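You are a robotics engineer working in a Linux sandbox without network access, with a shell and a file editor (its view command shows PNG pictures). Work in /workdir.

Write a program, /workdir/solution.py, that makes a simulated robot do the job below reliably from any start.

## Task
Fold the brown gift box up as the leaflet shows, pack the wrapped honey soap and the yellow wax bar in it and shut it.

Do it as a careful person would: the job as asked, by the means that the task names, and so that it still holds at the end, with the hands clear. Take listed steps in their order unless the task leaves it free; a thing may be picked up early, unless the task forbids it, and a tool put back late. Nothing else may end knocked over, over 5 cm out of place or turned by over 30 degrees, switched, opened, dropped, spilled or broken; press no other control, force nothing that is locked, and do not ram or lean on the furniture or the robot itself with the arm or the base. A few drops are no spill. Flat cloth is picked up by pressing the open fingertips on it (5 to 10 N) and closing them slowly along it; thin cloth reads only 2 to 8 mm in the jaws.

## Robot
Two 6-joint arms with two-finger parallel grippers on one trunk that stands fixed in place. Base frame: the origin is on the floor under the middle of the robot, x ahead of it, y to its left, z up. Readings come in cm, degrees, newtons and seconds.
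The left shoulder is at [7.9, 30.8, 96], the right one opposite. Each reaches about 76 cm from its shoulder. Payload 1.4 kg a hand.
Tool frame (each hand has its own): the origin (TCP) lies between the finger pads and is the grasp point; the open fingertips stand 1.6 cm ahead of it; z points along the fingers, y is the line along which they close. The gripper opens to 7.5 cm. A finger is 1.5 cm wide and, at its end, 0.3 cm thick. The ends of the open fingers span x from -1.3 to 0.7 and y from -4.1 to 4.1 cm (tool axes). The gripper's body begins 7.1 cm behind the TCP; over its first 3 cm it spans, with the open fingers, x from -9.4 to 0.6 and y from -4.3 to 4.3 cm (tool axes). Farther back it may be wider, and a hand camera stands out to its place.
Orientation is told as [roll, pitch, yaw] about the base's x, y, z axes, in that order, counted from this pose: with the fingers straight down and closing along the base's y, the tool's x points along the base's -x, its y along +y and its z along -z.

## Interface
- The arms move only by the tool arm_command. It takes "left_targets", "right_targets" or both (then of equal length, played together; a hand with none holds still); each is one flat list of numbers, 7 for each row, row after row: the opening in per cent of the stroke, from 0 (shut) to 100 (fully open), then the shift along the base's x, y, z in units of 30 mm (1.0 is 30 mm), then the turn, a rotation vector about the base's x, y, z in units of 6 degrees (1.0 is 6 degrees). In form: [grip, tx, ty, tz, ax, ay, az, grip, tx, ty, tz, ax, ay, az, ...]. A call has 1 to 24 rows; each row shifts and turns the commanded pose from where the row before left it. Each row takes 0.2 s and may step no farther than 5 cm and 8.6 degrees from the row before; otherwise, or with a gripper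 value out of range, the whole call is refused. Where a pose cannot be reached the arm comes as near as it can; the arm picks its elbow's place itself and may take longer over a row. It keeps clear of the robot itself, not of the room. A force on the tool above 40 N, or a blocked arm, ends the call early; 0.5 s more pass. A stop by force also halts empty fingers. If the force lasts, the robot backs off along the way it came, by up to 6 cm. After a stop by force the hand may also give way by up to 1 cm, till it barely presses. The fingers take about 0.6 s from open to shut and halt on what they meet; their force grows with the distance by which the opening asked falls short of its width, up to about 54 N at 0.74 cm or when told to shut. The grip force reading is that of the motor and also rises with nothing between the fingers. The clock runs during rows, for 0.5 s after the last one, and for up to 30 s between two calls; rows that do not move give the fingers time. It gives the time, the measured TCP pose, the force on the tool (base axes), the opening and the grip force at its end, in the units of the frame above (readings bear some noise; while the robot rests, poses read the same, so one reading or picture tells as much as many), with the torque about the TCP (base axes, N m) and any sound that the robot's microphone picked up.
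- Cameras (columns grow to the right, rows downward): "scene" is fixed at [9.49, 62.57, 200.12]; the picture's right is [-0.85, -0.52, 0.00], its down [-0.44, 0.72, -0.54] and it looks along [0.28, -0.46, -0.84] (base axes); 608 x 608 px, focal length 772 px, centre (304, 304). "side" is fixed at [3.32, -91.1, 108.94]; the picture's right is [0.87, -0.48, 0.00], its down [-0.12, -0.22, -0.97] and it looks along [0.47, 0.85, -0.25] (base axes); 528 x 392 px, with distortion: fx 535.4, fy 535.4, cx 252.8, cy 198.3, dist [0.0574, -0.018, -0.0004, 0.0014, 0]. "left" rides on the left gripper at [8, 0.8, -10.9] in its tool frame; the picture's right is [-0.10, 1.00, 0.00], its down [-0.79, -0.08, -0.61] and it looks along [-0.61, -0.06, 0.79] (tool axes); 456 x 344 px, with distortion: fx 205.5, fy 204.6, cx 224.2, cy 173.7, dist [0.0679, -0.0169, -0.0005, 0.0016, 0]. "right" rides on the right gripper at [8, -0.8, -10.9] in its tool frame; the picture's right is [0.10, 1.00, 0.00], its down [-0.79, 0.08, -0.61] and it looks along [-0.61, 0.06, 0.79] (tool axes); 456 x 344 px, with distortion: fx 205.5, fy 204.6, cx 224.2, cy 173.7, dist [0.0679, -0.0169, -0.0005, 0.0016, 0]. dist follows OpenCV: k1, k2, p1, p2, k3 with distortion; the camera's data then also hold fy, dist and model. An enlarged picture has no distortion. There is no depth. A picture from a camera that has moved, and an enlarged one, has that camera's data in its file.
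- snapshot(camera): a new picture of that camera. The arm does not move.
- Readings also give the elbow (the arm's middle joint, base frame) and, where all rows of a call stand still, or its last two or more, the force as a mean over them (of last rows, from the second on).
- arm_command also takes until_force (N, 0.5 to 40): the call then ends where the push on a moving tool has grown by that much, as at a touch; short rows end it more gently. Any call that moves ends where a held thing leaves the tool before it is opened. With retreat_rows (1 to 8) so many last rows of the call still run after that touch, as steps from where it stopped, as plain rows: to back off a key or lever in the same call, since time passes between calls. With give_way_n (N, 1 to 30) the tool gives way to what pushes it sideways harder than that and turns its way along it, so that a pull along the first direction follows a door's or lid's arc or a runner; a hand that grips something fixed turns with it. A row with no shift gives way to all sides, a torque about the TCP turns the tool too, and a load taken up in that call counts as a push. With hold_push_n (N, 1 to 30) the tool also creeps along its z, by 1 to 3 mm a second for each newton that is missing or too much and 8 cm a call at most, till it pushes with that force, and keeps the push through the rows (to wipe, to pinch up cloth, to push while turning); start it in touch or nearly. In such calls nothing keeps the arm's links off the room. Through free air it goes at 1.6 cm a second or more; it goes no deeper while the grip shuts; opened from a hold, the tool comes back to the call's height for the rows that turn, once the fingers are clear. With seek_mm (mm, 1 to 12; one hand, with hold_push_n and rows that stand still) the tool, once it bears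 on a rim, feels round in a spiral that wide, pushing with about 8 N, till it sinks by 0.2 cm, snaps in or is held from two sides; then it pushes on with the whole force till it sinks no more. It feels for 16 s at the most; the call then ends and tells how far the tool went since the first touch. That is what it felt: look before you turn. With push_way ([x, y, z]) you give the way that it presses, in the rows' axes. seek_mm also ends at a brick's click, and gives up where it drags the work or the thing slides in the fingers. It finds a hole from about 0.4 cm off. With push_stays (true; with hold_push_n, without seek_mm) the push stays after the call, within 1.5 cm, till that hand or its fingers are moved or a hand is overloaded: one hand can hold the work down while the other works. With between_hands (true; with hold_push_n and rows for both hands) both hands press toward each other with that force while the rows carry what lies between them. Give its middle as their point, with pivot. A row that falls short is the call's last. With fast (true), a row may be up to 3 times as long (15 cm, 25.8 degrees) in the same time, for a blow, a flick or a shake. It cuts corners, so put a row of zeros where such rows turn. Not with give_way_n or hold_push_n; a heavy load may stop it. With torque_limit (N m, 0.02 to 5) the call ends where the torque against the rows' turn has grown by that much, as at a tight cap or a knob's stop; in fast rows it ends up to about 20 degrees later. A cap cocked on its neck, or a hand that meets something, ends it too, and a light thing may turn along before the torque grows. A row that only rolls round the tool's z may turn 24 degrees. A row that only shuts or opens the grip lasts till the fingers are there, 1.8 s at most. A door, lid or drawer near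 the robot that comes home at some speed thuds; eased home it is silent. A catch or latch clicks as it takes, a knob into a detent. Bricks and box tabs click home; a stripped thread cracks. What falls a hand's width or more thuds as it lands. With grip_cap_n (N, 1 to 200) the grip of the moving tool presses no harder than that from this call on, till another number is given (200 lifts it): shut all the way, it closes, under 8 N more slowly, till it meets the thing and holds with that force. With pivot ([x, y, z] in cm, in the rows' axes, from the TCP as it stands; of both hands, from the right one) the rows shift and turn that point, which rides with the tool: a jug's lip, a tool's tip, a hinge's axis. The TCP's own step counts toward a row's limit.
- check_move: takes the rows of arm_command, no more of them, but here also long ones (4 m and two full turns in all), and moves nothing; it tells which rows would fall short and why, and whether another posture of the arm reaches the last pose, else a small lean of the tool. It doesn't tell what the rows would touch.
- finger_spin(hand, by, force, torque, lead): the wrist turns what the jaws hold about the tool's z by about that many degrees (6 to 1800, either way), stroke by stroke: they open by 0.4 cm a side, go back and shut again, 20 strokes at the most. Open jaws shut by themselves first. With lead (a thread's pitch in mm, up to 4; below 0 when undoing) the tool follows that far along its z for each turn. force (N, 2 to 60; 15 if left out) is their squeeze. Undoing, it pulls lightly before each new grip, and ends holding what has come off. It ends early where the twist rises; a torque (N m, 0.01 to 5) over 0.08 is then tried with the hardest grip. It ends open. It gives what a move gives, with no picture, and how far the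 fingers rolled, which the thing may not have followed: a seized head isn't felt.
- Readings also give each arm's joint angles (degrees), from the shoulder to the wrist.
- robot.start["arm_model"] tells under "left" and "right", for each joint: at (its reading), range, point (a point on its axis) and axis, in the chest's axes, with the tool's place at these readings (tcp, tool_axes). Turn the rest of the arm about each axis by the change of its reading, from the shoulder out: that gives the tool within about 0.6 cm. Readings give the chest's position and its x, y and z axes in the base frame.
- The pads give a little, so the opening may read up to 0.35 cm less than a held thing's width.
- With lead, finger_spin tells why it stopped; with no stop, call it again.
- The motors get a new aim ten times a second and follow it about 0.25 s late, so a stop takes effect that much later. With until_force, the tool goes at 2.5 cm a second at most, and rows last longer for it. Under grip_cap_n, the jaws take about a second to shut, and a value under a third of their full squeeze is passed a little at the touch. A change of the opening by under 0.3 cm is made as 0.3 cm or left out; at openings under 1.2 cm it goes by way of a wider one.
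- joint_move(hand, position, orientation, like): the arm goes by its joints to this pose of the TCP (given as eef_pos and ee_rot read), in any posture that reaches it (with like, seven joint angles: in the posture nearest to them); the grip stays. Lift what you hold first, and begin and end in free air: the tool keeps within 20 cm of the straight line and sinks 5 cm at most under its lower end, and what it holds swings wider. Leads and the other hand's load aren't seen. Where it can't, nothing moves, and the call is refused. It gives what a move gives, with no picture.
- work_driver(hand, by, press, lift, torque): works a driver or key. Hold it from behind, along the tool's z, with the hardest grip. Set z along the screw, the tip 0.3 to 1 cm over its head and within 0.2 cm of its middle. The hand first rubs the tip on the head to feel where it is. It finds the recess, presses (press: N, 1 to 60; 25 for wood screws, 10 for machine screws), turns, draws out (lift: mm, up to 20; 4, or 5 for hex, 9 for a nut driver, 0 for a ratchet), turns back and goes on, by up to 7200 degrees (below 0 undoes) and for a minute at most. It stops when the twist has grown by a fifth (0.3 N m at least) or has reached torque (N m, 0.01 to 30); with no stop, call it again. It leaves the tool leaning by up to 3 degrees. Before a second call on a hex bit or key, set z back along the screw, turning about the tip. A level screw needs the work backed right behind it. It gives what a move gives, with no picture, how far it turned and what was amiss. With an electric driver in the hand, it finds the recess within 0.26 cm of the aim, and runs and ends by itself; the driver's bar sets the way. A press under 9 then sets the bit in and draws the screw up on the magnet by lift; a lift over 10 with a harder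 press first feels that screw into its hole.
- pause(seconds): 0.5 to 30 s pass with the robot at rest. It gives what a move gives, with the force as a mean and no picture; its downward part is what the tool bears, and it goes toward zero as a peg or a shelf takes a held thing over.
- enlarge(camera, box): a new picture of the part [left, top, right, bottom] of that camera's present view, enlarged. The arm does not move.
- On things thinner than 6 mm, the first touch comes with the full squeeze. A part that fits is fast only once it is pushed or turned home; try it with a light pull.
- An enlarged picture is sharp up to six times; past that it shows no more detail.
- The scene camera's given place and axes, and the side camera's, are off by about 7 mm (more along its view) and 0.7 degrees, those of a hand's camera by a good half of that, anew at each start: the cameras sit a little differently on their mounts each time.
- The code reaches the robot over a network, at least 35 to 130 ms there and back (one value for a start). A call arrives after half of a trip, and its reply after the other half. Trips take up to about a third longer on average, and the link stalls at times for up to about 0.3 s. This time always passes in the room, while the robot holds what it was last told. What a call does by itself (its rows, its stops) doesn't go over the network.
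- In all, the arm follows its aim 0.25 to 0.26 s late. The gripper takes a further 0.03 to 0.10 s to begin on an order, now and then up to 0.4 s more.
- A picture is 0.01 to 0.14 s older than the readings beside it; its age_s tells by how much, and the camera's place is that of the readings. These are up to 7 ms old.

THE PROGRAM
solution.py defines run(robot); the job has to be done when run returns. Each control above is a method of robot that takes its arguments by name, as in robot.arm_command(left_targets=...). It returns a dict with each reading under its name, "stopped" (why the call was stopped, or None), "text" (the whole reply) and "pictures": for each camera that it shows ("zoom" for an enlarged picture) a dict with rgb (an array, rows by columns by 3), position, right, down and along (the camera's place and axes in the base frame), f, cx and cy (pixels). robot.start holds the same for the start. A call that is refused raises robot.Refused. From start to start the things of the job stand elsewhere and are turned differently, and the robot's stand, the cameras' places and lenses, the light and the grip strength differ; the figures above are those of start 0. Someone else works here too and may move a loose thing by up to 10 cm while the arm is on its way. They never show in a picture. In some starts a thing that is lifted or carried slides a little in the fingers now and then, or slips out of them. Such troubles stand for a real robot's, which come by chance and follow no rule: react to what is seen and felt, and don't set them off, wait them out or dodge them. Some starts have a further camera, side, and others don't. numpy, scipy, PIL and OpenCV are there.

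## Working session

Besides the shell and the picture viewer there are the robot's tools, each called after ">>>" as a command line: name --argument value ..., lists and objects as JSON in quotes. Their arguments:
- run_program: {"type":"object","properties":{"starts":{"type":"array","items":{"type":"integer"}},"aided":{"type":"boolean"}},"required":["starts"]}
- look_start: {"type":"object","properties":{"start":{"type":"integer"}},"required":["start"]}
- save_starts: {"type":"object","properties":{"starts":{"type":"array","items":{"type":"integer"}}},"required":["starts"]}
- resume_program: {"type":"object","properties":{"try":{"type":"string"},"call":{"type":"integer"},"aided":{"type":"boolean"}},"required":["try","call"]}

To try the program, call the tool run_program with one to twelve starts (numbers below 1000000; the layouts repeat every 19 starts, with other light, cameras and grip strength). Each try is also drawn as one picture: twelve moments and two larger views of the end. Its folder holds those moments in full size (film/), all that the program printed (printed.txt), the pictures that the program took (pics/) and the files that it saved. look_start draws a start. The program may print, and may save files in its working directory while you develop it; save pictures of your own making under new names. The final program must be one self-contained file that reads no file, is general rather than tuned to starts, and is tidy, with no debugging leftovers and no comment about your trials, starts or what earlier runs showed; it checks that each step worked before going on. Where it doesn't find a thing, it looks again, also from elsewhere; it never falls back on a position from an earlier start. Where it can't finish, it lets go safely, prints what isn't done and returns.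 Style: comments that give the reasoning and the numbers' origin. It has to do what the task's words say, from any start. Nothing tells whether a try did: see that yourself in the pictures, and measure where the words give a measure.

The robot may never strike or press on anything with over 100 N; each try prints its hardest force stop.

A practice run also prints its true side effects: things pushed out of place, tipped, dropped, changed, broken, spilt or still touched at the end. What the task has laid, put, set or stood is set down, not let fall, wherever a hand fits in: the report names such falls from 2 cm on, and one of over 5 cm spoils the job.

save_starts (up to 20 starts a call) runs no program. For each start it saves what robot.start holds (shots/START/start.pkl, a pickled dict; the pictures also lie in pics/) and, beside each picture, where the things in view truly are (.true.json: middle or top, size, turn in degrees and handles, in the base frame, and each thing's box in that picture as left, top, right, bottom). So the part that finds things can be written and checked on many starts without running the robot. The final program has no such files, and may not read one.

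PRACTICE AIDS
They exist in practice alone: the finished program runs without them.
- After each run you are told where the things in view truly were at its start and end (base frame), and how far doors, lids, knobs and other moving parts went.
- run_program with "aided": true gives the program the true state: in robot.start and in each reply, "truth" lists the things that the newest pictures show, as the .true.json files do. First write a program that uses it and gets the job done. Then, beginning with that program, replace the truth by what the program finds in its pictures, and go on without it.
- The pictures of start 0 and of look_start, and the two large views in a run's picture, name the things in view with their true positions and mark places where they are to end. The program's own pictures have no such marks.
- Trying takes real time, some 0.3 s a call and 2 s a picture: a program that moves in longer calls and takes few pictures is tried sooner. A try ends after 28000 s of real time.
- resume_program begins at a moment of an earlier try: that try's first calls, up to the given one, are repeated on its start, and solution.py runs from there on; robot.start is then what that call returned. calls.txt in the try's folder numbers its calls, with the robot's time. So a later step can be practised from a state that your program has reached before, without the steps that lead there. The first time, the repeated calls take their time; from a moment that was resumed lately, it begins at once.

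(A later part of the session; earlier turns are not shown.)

```bash
cd /workdir; cat fin/45_table.py fin/50_survey.py
```

```text
# ======================================================================================
# The table and the two bars.
# ======================================================================================

GRID_X, GRID_Y = np.arange(6, 90), np.arange(-66, 67)
GRID = block(GRID_X, GRID_Y, (TABLE,)).reshape(len(GRID_X), len(GRID_Y), 3)


def ramp(values, at, width):
    return np.clip((values - at) / width, -1, 1)


def disc(radius):
    span = np.arange(-8, 9)
    return (np.hypot(span[:, None], span) <= radius).astype(np.float32)


def cloth_like(picture):
    """Sunlight makes the cloth a little warmer; the lawn beside the table is greener."""
    return ramp((0.11, 0.2), np.abs(picture.tint - (0.03, 0.04)), 0.02).min(axis=2)


def wax_like(picture):
    """Against the cloth, log G/B is 0.1 for card, 0.2 for the soap, 0.5 to 1 for the wax."""
    return ramp(picture.tint[..., 1] - picture.tint[..., 0], 0.33, 0.08)


def soap_like(picture):
    """Anything redder than sunlit cloth, but for the wax; the card looks like this too."""
    return np.minimum(ramp(picture.tint[..., 0], 0.135, 0.05), -wax_like(picture))


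def band_like(picture):
    """The soap's white paper band: redder than cloth, less yellow than card, not dark."""
    return np.minimum.reduce([soap_like(picture), ramp(picture.light, 4.3, 0.2),
                              ramp(picture.tint[..., 0] - picture.tint[..., 1], -0.05, 0.04)])


def from_above(pictures, colour, height=0, frames=None):
    """What the pictures show at each cell of the grid, steep views counting most. Left out is
    what the robot hides and, if its frames are given, what lies in line with the card."""
    points, total, weights = (GRID + height * Z).reshape(-1, 3), 0, 1e-4
    for picture in pictures:
        eye = picture.eye[:3, 3]
        seen = picture.sample(picture.clear, points) > 0.99
        if frames is not None:
            seen[seen] = np.isinf(first_hit(frames, eye, points[seen] - eye))
        weight = seen * unit(points - eye)[:, 2] ** 4
        total, weights = total + weight * picture.sample(colour(picture), points), weights + weight
    return (total / weights).reshape(GRID.shape[:2]).astype(np.float32)


def large_patches(cells):
    """The connected parts of a map that are wider and larger than a bar and its shadow."""
    solid = cv2.morphologyEx(cells.astype(np.uint8), cv2.MORPH_OPEN, np.ones((7, 7)))
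    count, labels = cv2.connectedComponents(solid)
    return np.isin(labels, [i for i in range(1, count) if np.sum(labels == i) > 200])


def grown(cells, radius):
    return cv2.dilate(cells.astype(np.uint8), disc(radius).astype(np.uint8)) > 0


class Table:
    """How far each spot lies inside the table's edge, and how far from the leaflet."""

    def __init__(self, pictures, shape):
        cloth = from_above(pictures, cloth_like)
        green = large_patches(cloth > 0.5)
        # The table stands square to the robot; each edge is where most rows of cloth end.
        near, right, left = (int(np.median(rows[rows.any(axis=1)].argmax(axis=1)))
                             for rows in (green.T, green, green[:, ::-1]))
        top = np.zeros_like(green)
        top[near:, right:len(GRID_Y) - left] = True
        above = np.r_[shape[:2], 1000]
        card = np.isfinite(first_hit(panel_frames(shape), above, GRID.reshape(-1, 3) - above))
        # What stands on the table hides the cloth under it from all sides. It must stay as it
        # is, and the robot's own stand is in the way as well.
        covered = top & (cloth < -0.6) & ~grown(card.reshape(top.shape), 1)
        fixed = (grown(large_patches(covered), 2) & covered) | (norm(GRID[..., :2]) < 9)
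        self.edge, self.free = (distance_transform_edt(cells) - distance_transform_edt(~cells)
                                for cells in (top, ~fixed))

    @staticmethod
    def read(chart, points):
        cells = (points - GRID[0, 0]).reshape(-1, 3).T[:2]
        return map_coordinates(chart, cells, order=1, mode="nearest").reshape(points.shape[:-1])

    def inside(self, points):
        return self.read(self.edge, points)

    def room(self, points):
        return self.read(self.free, points)


class Bar:
    """A cuboid with its length along the x of its pose. Its looks are parts of it: a length
    and that part's colour."""

    ALONG = np.linspace(-1, 1, 9)
    EDGES = np.r_[block(ALONG, (-1, 1), (-1, 1)), block((-1, 1), ALONG[1:-1], (-1, 1)),
                  block((-1, 1), (-1, 1), (0,))]

    def __init__(self, name, size, looks, table):
        self.name, self.size, self.looks, self.table = name, np.array(size), looks, table
        self.pose = None

    def lying(self, x, y, yaw, on=0):
        return shifted(on_table(x, y, yaw), (on + self.size[2] / 2) * Z)

    def distance(self, points):
        """Of points from the bar's footprint."""
        return norm(np.maximum(np.abs(apply(inverse(self.pose), points)) - self.size / 2, 0)[..., :2])

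    def probes(self, views, frames, guess, grow):
        """For each picture and look: points just inside and outside of the edges that it shows."""
        for picture, length, colour, image in views:
            half, eye = np.r_[length, self.size[1:]] / 2, picture.eye[:3, 3]
            inner, outer = (self.EDGES * (half + by) for by in (-grow, grow))
            rays = apply(guess, outer) - eye
            card = first_hit(frames, eye, rays)
            keep = (card > 0.98) & (picture.sample(picture.clear, eye + rays) > 0.99)
            # The soap doesn't stand out from the leaflet, and only its band does from the card.
            if colour is not wax_like:
                keep &= self.table.room(eye + rays * (TABLE - eye[2]) / rays[:, 2:]) > 0
            if colour is soap_like:
                keep &= np.isinf(card)
            yield picture, image, inner[keep], outer[keep]

    def fit(self, pictures, frames, guess, ways=(0, 1, 5), turns=(0,)):
        """The pose near a guess at which the edges part the bar's colours from the rest, and
        how well (0 to 1). It moves in three of the six ways, in its own frame."""
        views = [(picture, length, colour, colour(picture) * picture.clear)
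                 for picture in pictures for length, colour in self.looks]
        grid = np.zeros((125, 6))
        grid[:, ways] = block(*[np.arange(-2, 3)] * 3)
        grid[:, 3:] *= 12       # degrees that move the bar's end by about 1 cm
        for step, grow in ((0.8, 0.6), (0.5, 0.5), (0.25, 0.3), (0.1, 0.2)):
            trials = np.array([guess @ nudged(pose(rot(Z, deg)), step * by) for deg in turns for by in grid])
            scores, hits, turns = 0, [], (0,)
            for picture, image, *points in self.probes(views, frames, guess, grow):
                inner, outer = (picture.sample(image, np.einsum("tij,nj->tni", trials[:, :3, :3], p)
                                               + trials[:, None, :3, 3]) for p in points)
                scores = scores + (inner - outer / 2).sum(axis=1)
                hits.append(np.stack([inner > 0, outer < 0], axis=2))
            best = np.argmax(scores)
            guess = trials[best]
        hits = np.concatenate(hits, axis=1)[best]
        # Two of three edges make the contour in a typical view; only those have the rest outside.
        return guess, min(hits[:, 0].mean(), 2 * hits[:, 1].mean()) if len(hits) > 25 else 0

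    def find(self, pictures, shape, within=200):
        """Look for the bar lying within so many cm of where it was; tell whether it is there."""
        frames, mark = panel_frames(shape), 0
        ring = disc(7.5) - disc(6)
        for _, colour in self.looks:
            chart = from_above(pictures, colour, self.size[2] / 2, frames if colour is soap_like else None)
            mark = (mark + cv2.filter2D(chart, -1, disc(1.5) / disc(1.5).sum())
                    - 2 * cv2.filter2D(np.maximum(chart, 0), -1, ring / ring.sum()))
        mark[(self.table.edge < 4) | (self.table.free < 2) | (GRID[..., 0] > 80)] = -9
        if self.pose is not None:
            mark[norm(GRID - self.pose[:3, 3]) > within] = -9
        needed, found = 0.65, False
        for _ in range(3):
            spot = GRID[np.unravel_index(mark.argmax(), mark.shape)]
            mark[norm(GRID - spot) < 5] = -9
            # The three pictures that show the spot largest.
            corners = spot + block((-3, 3), (-3, 3), (1,))
            near = sorted((p for p in pictures if p.sample(p.clear, corners).sum() > 2),
                          key=lambda p: norm(p.eye[:3, 3] - spot) / p.f)[:3]
            if near and needed < 0.8:
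                in_box = np.isfinite(first_hit(frames[:1], spot + Z, -Z[None]))[0]
                fitted, quality = self.fit(near, frames, self.lying(*spot[:2], 0, in_box * CARD),
                                           turns=(0, 45, 90, 135))
                dev_bar(self, near, fitted, quality)  #DEV
                if quality > needed:
                    self.pose, needed, found = fitted, quality, True
        return found


def both_bars(table):
    return [Bar("soap", (7.8, 5.1, 2.1), ((7.8, soap_like), (3.7, band_like)), table),
            Bar("wax bar", (8.6, 3.6, 1.7), ((8.6, wax_like),), table)]


# ======================================================================================
# The survey: measure the arms' errors on the flat blank and map the table.
# ======================================================================================

# Poses of the left hand, mirrored for the right: the fingertips' x, y and height, the lean
# toward its own side, the lean back toward the robot, and the fins' turn from straight ahead
# toward the middle. They differ enough in every joint to tell the errors apart.
ASIDE = (34, 36, 19, 25, 0, 25)
SURVEY = ((34, 14, 17, 10, 10, 45), (36, 5, 14, 20, 0, 0), (33, 3, 12, 5, -5, -40),
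          (42, 0, 13, 12, 30, 0), (41, 10, 12, 50, 5, -10), (38, 18, 11, 64, 0, 5),
          (34, 16, 13, 35, 0, 60), (32, 10, 14, 15, 10, 95), (44, 18, 15, 25, 30, 30),
          (33, 36, 17, 0, 0, 70), (45, 32, 19, 5, 25, 0))
# From these the hand sees its own side of the table and stays clear of a box that stands up.
SIDE_VIEWS = ((27, 34, 19, 0, -15, 0), (42, 36, 19, 0, 15, 0), (36, 24, 19, 15, 0, 10),
              (30, 28, 19, 0, 0, 90))


def leaning(arm, side=0, back=0, turn=0):
    return rot(X, -arm.side * side) @ rot(Y, -back) @ rot(Z, -arm.side * turn) @ DOWN


def hand_pose(arm, x, y, height, *lean):
    return tool_at(np.array([x, arm.side * y, TABLE + height]), leaning(arm, *lean))


def park(hands, *arms):
    """Out of the scene camera's way, with the hand's camera on the middle of the table."""
    for arm in arms:
        hands.travel(arm, To(hand_pose(arm, *ASIDE), OPEN, ZERO, TIP))


def survey(hands, eyes, moved):
    """Find the flat blank, calibrate on it, and return the pictures that were taken."""
    pictures = []
    park(hands, *hands.arms)
    for arm in hands.arms:
        pictures.append(eyes.shoot("scene", np.array([45, 0, TABLE]), 60))
        own = []
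        for place in SURVEY:
            hands.travel(arm, hand_pose(arm, *place))
            own.append(eyes.shoot(arm.name))
        used = 0
        for picture in pictures[-1:] + own:
            if eyes.absorb([picture], moved):
                moved, used = 0.01, used + 1
        if used < 6:
            raise Trouble("the flat blank was not found")
        eyes.measure_fingertips(arm, own)
        pictures += own
        park(hands, arm)
    pictures.append(eyes.shoot("scene"))
    eyes.absorb(pictures[-1:], moved)
    for picture in pictures:
        picture.eye = picture.locate(eyes.mean[eyes.ERRORS[picture.camera]])
    return pictures
```

```bash
cd /workdir; cat fin/55_arrange.py dev.py exp/f2.py
```

```text
# ======================================================================================
# Arranging the table. The hands lean well only from their own sides, so the blank is
# folded in two places: first with its lid to one side, then turned with its lid far.
# ======================================================================================

FLAT_RIM = RIM_POINT[::4] * (1, 1, 0)
BASE_RIM = RIM_POINT[np.abs(RIM_POINT[:, 1]) < 5.6][::3] * (1, 1, 0)    # with both walls up
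# Spots to press on: the middles of the larger panels.
PRESS_SPOTS = np.array([(u * s, v, CARD) for s in (1, -1) for u, v in (
    (5, -8.5), (5, 0), (5, 8.5), (4.5, 17), (4, 25), (11.3, -8.3), (11.3, 8.3), (10.8, 17.5),
    (12.5, 0), (19, 0))])
PACKING_LEANS = (30, 24, 36)    # at which the hand fits between the front wall and the lid


def route(table, start, goal, rim, middle=ZERO):
    """Poses from start to goal that keep a rim off the leaflet, and what that way costs.
    The way may bulge to any side."""
    turn, a, b = wrap(yaw_of(goal) - yaw_of(start)), apply(start, middle), apply(goal, middle)
    shares = np.linspace(0, 1, 2 + int(norm(b - a) / 1.2 + abs(turn) / 4))
    straight = np.array([shifted(about(a, Z, s * turn), s * (b - a)) @ start for s in shares])
    rims, bow = np.array([apply(m, rim) for m in straight]), sin(180 * shares)[:, None]

    def cost(bulge):
        room = table.room(rims + (bow * bulge)[:, None]).min(axis=1)
        inside = table.inside(a + shares[:, None] * (b - a) + bow * bulge)
        return (np.mean(np.maximum(1.5 - room, 0) ** 2) * 10 + np.mean(np.maximum(7 - inside, 0) ** 2)
                + 0.1 * norm(bulge))

    bulge = min(block((-5, -2.5, 0, 3), (-6, -3, 0, 3, 6), (0,)), key=cost)
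    return [shifted(m, k * bulge) for m, k in zip(straight, bow)], cost(bulge)


def choose_places(table, box):
    """Where to fold the walls, and where to do the rest: the poses that suit the arms best,
    with the floor on the table and room behind the box."""
    def second_cost(x):
        room = table.room(block((x + 6,), (-12, -6, 0, 6, 12), (0,))).min()
        return abs(x - 38) + 2 * max(0, 11 - room) + 3 * max(0, 8 - table.inside(x * X))

    second = on_table(min(np.arange(35, 40.1, 0.5), key=second_cost), 0, -90)

    def first_cost(place):
        return (0.3 * abs(place[0, 3] - 33) + max(0, 8 - table.inside(place[:3, 3]))
                + 0.04 * abs(wrap(yaw_of(place) - yaw_of(box)))
                + route(table, box, place, FLAT_RIM, CENTROID)[1]
                + route(table, place, second, BASE_RIM)[1])

    return min((on_table(x, 0, yaw) for x in (31.5, 33, 34.5) for yaw in (5, 175)), key=first_cost), second


def pointing(arm, place):
    """The shut fingertip at a place. The farther that is, the more the hand has to lean."""
    away = (place - arm.points[1]) * (1, 1, 0)
    bearing = np.degrees(np.arctan2(away[1], away[0]))
    lean = np.interp(norm(away), (25, 40, 50, 60, 68), (0, 8, 20, 34, 43))
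    return tool_at(place, rot(Z, bearing) @ rot(Y, -lean) @ rot(Z, -0.55 * bearing) @ DOWN)


def drag(hands, tracks):
    """Press a fingertip of each given arm on something and move it along its track. The pads
    grip (friction 1) better than things do on the cloth (0.7)."""
    paths = {arm: [pointing(arm, place) for place in track] for arm, track in tracks.items()}

    def all_move(waypoints, step):
        first, *second = (waypoints(arm, path) for arm, path in paths.items())
        hands.move(next(iter(paths)), *first, beside=sum(second, []), step=step)

    def pulling(arm, path):
        return [To(m, force=6 * (0.7 * way - Z)) for m, way in zip(path[1:], unit(np.diff(tracks[arm], axis=0)))]

    for arm in paths:
        arm.bias = np.zeros(6)
    all_move(lambda arm, path: [To(shifted(path[0], 7 * Z), 0, ZERO, TIP)], 3)
    all_move(lambda arm, path: [shifted(path[0], Z)], 2)
    all_move(lambda arm, path: [path[0], To(force=-6 * Z)], 0.4)
    all_move(pulling, 3)
    # Lift from where the fingers are, not from where they were aimed, or they drag on.
    all_move(lambda arm, path: [To(hands.where(arm), force=-6 * Z), To(force=ZERO),
                                shifted(hands.where(arm), Z), shifted(hands.where(arm), 9 * Z)], 3)


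def plan_stroke(job, way):
    """Two fingertip tracks, far apart, that carry the blank along as much of a way as can be."""
    hands, table = job.hands, job.table
    tracks = np.stack([apply(m, PRESS_SPOTS) for m in way], axis=1)
    usable = (table.inside(tracks) > 2.5) & (table.room(tracks) > 11) & (tracks[..., 0] > 26)
    left, right = (usable & (norm(tracks[..., :2] - arm.points[1, :2]) < 58)
                   & (arm.side * tracks[..., 1] > -9) for arm in hands.arms)
    apart = tracks[:, None, :, 1] - tracks[None, :, :, 1]
    counts = np.cumprod(left[:, None] & right[None] & (apart > 19), axis=2).sum(axis=2)
    merit = counts + 0.2 * np.minimum(norm(tracks[:, None, 0] - tracks[None, :, 0]), 32)
    for best in np.argsort(-merit, axis=None)[:25]:
        pair = np.unravel_index(best, merit.shape)
        count = counts[pair]
        stroke = {arm: tracks[i, :count] for arm, i in zip(hands.arms, pair)}
        if count > 1 and all(arm.reaches([pointing(arm, p) for p in track[::-3]] + [pointing(arm, track[0])])
                             for arm, track in stroke.items()):
            return stroke, way[count - 1]
    raise Trouble("the hands find no hold on the blank")


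def place_blank(job, goal):
    hands, eyes = job.hands, job.eyes
    for _ in range(8):
        miss = difference(goal, eyes.box)
        if norm(miss[:3]) < 1.2 and abs(miss[5]) < 4:
            return
        stroke, end = plan_stroke(job, route(job.table, eyes.box, goal, FLAT_RIM, CENTROID)[0])
        log("stroke", *[t[i][:2] for t in stroke.values() for i in (0, -1)], "to", end[:2, 3], yaw_of(end))  #DEV
        drag(hands, stroke)
        eyes.expect(end)
        eyes.look(moved=3)
    raise Trouble("the blank does not follow the fingers")


def grasp_on(bar, flip, lean):
    """The hand's pose in a bar's frame: across its width, the fingertips 0.75 over its bottom."""
    return tool_at((0.75 - bar.size[2] / 2) * Z, rot(Z, flip) @ rot(Y, -lean) @ DOWN)


def nearer_arm(hands, bar):
    return hands.left if bar.pose[1, 3] > 0 else hands.right


def plan_grasp(job, bar, leans, onward):
    """A grasp that is in reach, as are the poses to which onward(grasp) carries the bar."""
    arm = nearer_arm(job.hands, bar)
    for flip in sorted((0, 180), key=lambda flip: abs(wrap(yaw_of(bar.pose) + flip))):
        for lean in leans:
            grasp = grasp_on(bar, flip, lean)
            poses = [m @ grasp for m in [shifted(bar.pose, 6 * Z), bar.pose] + onward(grasp)]
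            body = np.array([apply(m, hand_parts(OPEN)[2]) for m in poses[:2]])
            if job.table.room(body).min() > -2 and job.hands.can_follow(arm, poses):
                return grasp
    return None


def look_for(job, bar, within=15):
    """Find a bar from where the hands are, else from a few other places at their own sides."""
    hands, eyes = job.hands, job.eyes
    arm = nearer_arm(hands, bar) if bar.pose is not None else hands.left
    if bar.find([eyes.shoot(arm.name)], eyes.shape, within):
        return
    park(hands, *hands.arms)
    pictures = [eyes.shoot("scene", np.array([45, 0, TABLE]), 60)]
    for arm in (arm, hands.other(arm)):
        for place in SIDE_VIEWS:
            if bar.find(pictures, eyes.shape):
                return park(hands, *hands.arms)
            hands.travel(arm, hand_pose(arm, *place))
            pictures.append(eyes.shoot(arm.name))
        park(hands, arm)
    raise Trouble(f"the {bar.name} was not found")


def pick_up(job, bar, leans, onward):
    """Grip a bar where it lies. Returns the arm and the grasp, or None if none is in reach."""
    hands = job.hands
    for _ in range(4):
        arm, before = nearer_arm(hands, bar), bar.pose
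        grasp = plan_grasp(job, bar, leans, onward)
        if grasp is None:
            return None
        # Someone may move the bar meanwhile, so look again from right above it.
        hover = shifted(bar.pose @ grasp, 6 * Z)
        hands.travel(arm, To(blend(arm.aim.pose, shifted(hover, 8 * Z), 0.7), OPEN, ZERO, TIP), hover)
        look_for(job, bar)
        if bar.pose[:3, 0] @ before[:3, 0] < 0:
            bar.pose = bar.pose @ pose(rot(Z, 180))
        miss = difference(shifted(bar.pose @ grasp, 6 * Z), arm.aim.pose)
        if norm(miss[:3]) > 1.5 or norm(miss[3:]) > 12:
            continue
        hands.move(arm, shifted(bar.pose @ grasp, 2.5 * Z))
        hands.settle(arm)
        hands.move(arm, bar.pose @ grasp, step=0.8)
        hands.settle(arm)
        if abs(hands.grip(arm, 0, 20) - bar.size[1]) < 0.6:
            return arm, grasp
        let_loose(hands, arm, bar)
    raise Trouble(f"the {bar.name} could not be gripped")


def let_loose(hands, arm, bar):
    hands.grip(arm, min(bar.size[1] + 1.6, OPEN))
    hands.travel(arm, shifted(arm.aim.pose, 7 * Z), step=1.5)


def in_the_way(job, bar):
    """Does the bar lie where the card or the hands will come low over the table?"""
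    zone = block(np.arange(22, 56), np.arange(-33, 34), (TABLE,))
    return bar.distance(zone).min() < 1 or bar.distance(job.swept).min() < 2.5


def spare_places(job, bar):
    """Places at the bar's side of the table that are out of the way, the handiest first."""
    side, trial = nearer_arm(job.hands, bar).side, copy(bar)
    others = np.array([b.pose[:3, 3] for b in job.bars if b is not bar])
    spots = block(np.arange(30, 58, 2), side * np.arange(24, 50, 1.5), (TABLE,))
    for spot in sorted(spots, key=lambda spot: norm(spot - (40, side * 39, TABLE))):
        trial.pose = bar.lying(*spot[:2], 0)
        if (job.table.inside(spot) > 5 and job.table.room(spot) > 13 and norm(others - spot).min() > 12
                and not in_the_way(job, trial)):
            yield trial.pose


def set_aside(job, bar):
    """Carry a bar, a centimetre over the table, to where it is out of the way and lies straight."""
    hands = job.hands
    place = next(spare_places(job, bar), None)
    if place is None:
        raise Trouble(f"there is no room for the {bar.name}")

    def onward(grasp):
        goal = place @ pose(rot(Z, 0 if grasp[1, 1] > 0 else 180))
        return [shifted(blend(bar.pose, goal, share), Z) for share in np.linspace(0, 1, 5)] + [goal]

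    held = pick_up(job, bar, (12, 0, 24, 32, 37, -15), onward)
    if held:
        arm, grasp = held
        *over, goal = onward(grasp)
        hands.move(arm, *[m @ grasp for m in over], step=2)
        hands.settle(arm)
        hands.move(arm, goal @ grasp, step=0.4)
        let_loose(hands, arm, bar)
        bar.pose = goal
    else:       # too far for a grip: draw it nearer with a fingertip on its top
        arm, top = nearer_arm(hands, bar), apply(bar.pose, bar.size * Z / 2)
        pull = unit((arm.points[1] - top) * (1, 1, 0))
        drag(hands, {arm: top + np.arange(0, 10, 1.2)[:, None] * pull})
        bar.pose = shifted(bar.pose, 8 * pull)
    look_for(job, bar)
    park(hands, arm)


def arrange(job):
    """Find everything, set the bars aside and bring the blank to its first place."""
    hands, eyes = job.hands, job.eyes
    pictures = survey(hands, eyes, moved=30)
    job.table = Table(pictures, eyes.shape)
    job.bars = both_bars(job.table)
    for bar in job.bars:
        if not bar.find(pictures, eyes.shape):
            look_for(job, bar)
    first, job.place = choose_places(job.table, eyes.box)
    log("places", first[:2, 3], yaw_of(first), job.place[:2, 3])  #DEV
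    job.swept = np.concatenate(
        [apply(m, FLAT_RIM) for m in route(job.table, eyes.box, first, FLAT_RIM, CENTROID)[0]]
        + [apply(m, BASE_RIM) for m in route(job.table, first, job.place, BASE_RIM)[0]])
    for bar in job.bars:
        for _ in range(4):
            if not in_the_way(job, bar) and plan_grasp(job, bar, PACKING_LEANS, lambda grasp: []) is not None:
                break
            set_aside(job, bar)
    eyes.look(moved=1)
    place_blank(job, first)
    # The fine work is done here, so this is where the arms should be known best.
    survey(hands, eyes, moved=0.3)
    place_blank(job, first)
    eyes.begin_folding()


import pickle, time, traceback, types, sys
def log(*a):
    s=' '.join(' '.join('%.1f'%k for k in x) if isinstance(x,np.ndarray) else '%.2f'%x if isinstance(x,float) else str(x) for x in a)
    with open('log.txt','a') as f: f.write(s+'\n')
DEV=types.SimpleNamespace(n=0,k=0,eyes=None,truth=np.zeros(20),bars={},t0=time.process_time())
TN={'front wall':'front','back wall':'back','lid':'lid','tuck flap':'tuck'}
for s_ in ('left ','right '): TN.update({s_+a:s_+b for a,b in (('front ear','front ear'),('back ear','back ear'),('outer wall','outer'),('wall top','top'),('inner wall','inner'),('lid wing','wing'))})
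SHORT={n:(n if ' ' not in n else n[0].upper()+''.join(w[:2] for w in n.split()[1:])) for n in PANELS}
def truth_shape(tr,shape):
    seen=set()
    for t in tr or []:
        if t['name']=='brown gift box': shape[:3]=*t['centre'][:2],t['yaw']; shape[3]=t['tilt']; seen.add('box')
        elif t['name'][15:] in TN and 'now' in t: shape[3+INDEX[TN[t['name'][15:]]]]=t['now']; seen.add(TN[t['name'][15:]])
        elif t['name'][0] in 'wy': DEV.bars[t['name']]=np.array([*t['centre'],t['yaw'],t['tilt']])
    return seen
def dev_call(h,control,r):
    DEV.n+=1
    if control in('arm_command','pause'):
        extra=[l for l in r['text'].split('\n') if not l.startswith(('t:','left_','right_','chest','left joints','right joints','stops so far','truth'))]
        if extra: log('  >>',DEV.n,' | '.join(extra)[:200])
def dev_lag(h,a):
    B=DEV.eyes.box; l=B[:3,:3].T@h.lag(a)
    if norm(l)>.7: log('  lag',DEV.n,a.name[0],apply(inverse(B),apply(a.aim.pose,a.aim.point)),'|',l)
def draw(p,shape,label=''):
    im=p.rgb.copy(); im[p.clear==0]=im[p.clear==0]//4*3+np.array([0,0,40],np.uint8); o=p.outline(panel_frames(shape)); m=np.abs(p.crossings(o,.35))<.35
    for q,f,k in zip(p.pixels(o.point),o.free,m): cv2.circle(im,(int(round(q[0])),int(round(q[1]))),1,(0,255,0) if k and f else (0,255,255) if k else (255,0,0) if f else (255,0,255),-1)
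    cv2.putText(im,label,(3,16),0,.55,(255,255,0),2); return im
def keep(name,im): cv2.imwrite('%s.jpg'%name,im[...,::-1],[cv2.IMWRITE_JPEG_QUALITY,85])
def row_of(ims): return np.hstack([cv2.resize(i,(int(i.shape[1]*347/i.shape[0]),347),interpolation=cv2.INTER_AREA) for i in ims])
def dev_fit(eyes,pictures,mean,cov,found,folds):
    DEV.eyes=eyes; DEV.k+=1; seen=set()
    for p in pictures: seen|=truth_shape(p.truth,DEV.truth)
    t=DEV.truth; s='fit%d c%d %s q%.2f/%d box %.1f %.1f %.0f'%(DEV.k,DEV.n,''.join(p.camera[0] for p in pictures),found.mean() if len(found) else 0,len(found),mean[0],mean[1],wrap(mean[2]))
    if 'box' in seen: s+=' (err %.1f %.1f %.0f%s)'%(mean[0]-t[0],mean[1]-t[1],wrap(mean[2]-t[2]),' tilt %d'%t[3] if t[3] else '')
    for n,i in INDEX.items():
        if n in folds or abs(mean[3+i]-eyes.mean[3+i])>5 or (n in seen and abs(mean[3+i]-t[3+i])>5): s+=' %s=%.0f'%(SHORT[n],mean[3+i])+('[%.0f]'%t[3+i] if n in seen else '')
    if len(pictures)==1 and not folds and 'box' in seen and len(found) and found.mean()>.8 and norm(mean[:2]-eyes.mean[:2])<.5 and np.max(eyes.sway)==0: return
    log(s); keep('fit%03d'%DEV.k,row_of([draw(p,mean[:20],'%d %s'%(DEV.k,p.camera)) for p in pictures]))
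def peek(job,name):
    ps=[job.eyes.shoot(c) for c in ('left','right','scene')]; seen=set()
    for p in ps: seen|=truth_shape(p.truth,DEV.truth)
    keep('peek%04d_%s'%(DEV.n,name),row_of([p.rgb for p in ps])); t=DEV.truth
    log('PEEK',name,DEV.n,t[:4],' '.join('%s=%.0f'%(SHORT[n],t[3+i]) for n,i in INDEX.items() if n in seen and abs(t[3+i])>2))
class _P(pickle.Pickler):
    def persistent_id(s,o):
        if type(o).__name__=='Robot' or getattr(o,'is_robot',0) is True: return 'robot'
        if isinstance(o,type) and globals().get(o.__name__) is o: return 'class '+o.__name__
def mark(job,name):
    with open('state_%s.pkl'%name,'wb') as f: _P(f).dump((job,DEV.n,DEV.k,DEV.truth))
    log('MARK',name,'call',DEV.n,'t',job.hands.reading['t'],'cpu %.0f'%(time.process_time()-DEV.t0))
def restore(robot,path):
    class U(pickle.Unpickler):
        def persistent_load(s,i): return robot if i=='robot' else globals()[i[6:]]
    job,DEV.n,DEV.k,DEV.truth=U(open('/workdir/runs/'+path,'rb')).load(); DEV.eyes=job.eyes; return job
def guarded(f):
    def run(robot):
        try: f(robot)
        except Exception: log(traceback.format_exc()[-900:])
        log('END calls',DEV.n,'cpu %.0f'%(time.process_time()-DEV.t0))
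    return run
def dev_bar(bar,pictures,M,q):
    for p in pictures: truth_shape(p.truth,DEV.truth)
    t=DEV.bars.get('wrapped honey soap' if bar.name=='soap' else 'yellow wax bar'); DEV.k+=1
    s='bar%d c%d %s %s q%.2f at %.1f %.1f %.1f %.0f'%(DEV.k,DEV.n,bar.name[:4],''.join(p.camera[0] for p in pictures),q,M[0,3],M[1,3],M[2,3]-TABLE,yaw_of(M))
    if t is not None: s+=' (err %.1f %.1f %.1f %.0f%s)'%(*(M[:3,3]-t[:3]),wrap(yaw_of(M)-t[3],180),' tilt %d'%t[4] if t[4] else '')
    log(s); ims=[]
    for p in pictures:
        Q=p.pixels(apply(M,Bar.EDGES*bar.size/2)); c=Q.mean(0); r=max(np.abs(Q-c).max()*1.6,10); k=100/r
        im=cv2.warpAffine(p.rgb,np.array([[k,0,100-k*c[0]],[0,k,100-k*c[1]]]),(200,200))
        for x in (Q-c)*k+100: cv2.circle(im,(int(x[0]),int(x[1])),1,(0,0,255),-1)
        ims.append(im)
    keep('bar%03d'%DEV.k,np.hstack(ims))
class Job: pass
def run(robot):
    job=Job(); job.hands=Hands(robot); job.eyes=DEV.eyes=Eyes(job.hands)
    arrange(job)
    mark(job,'A')
```

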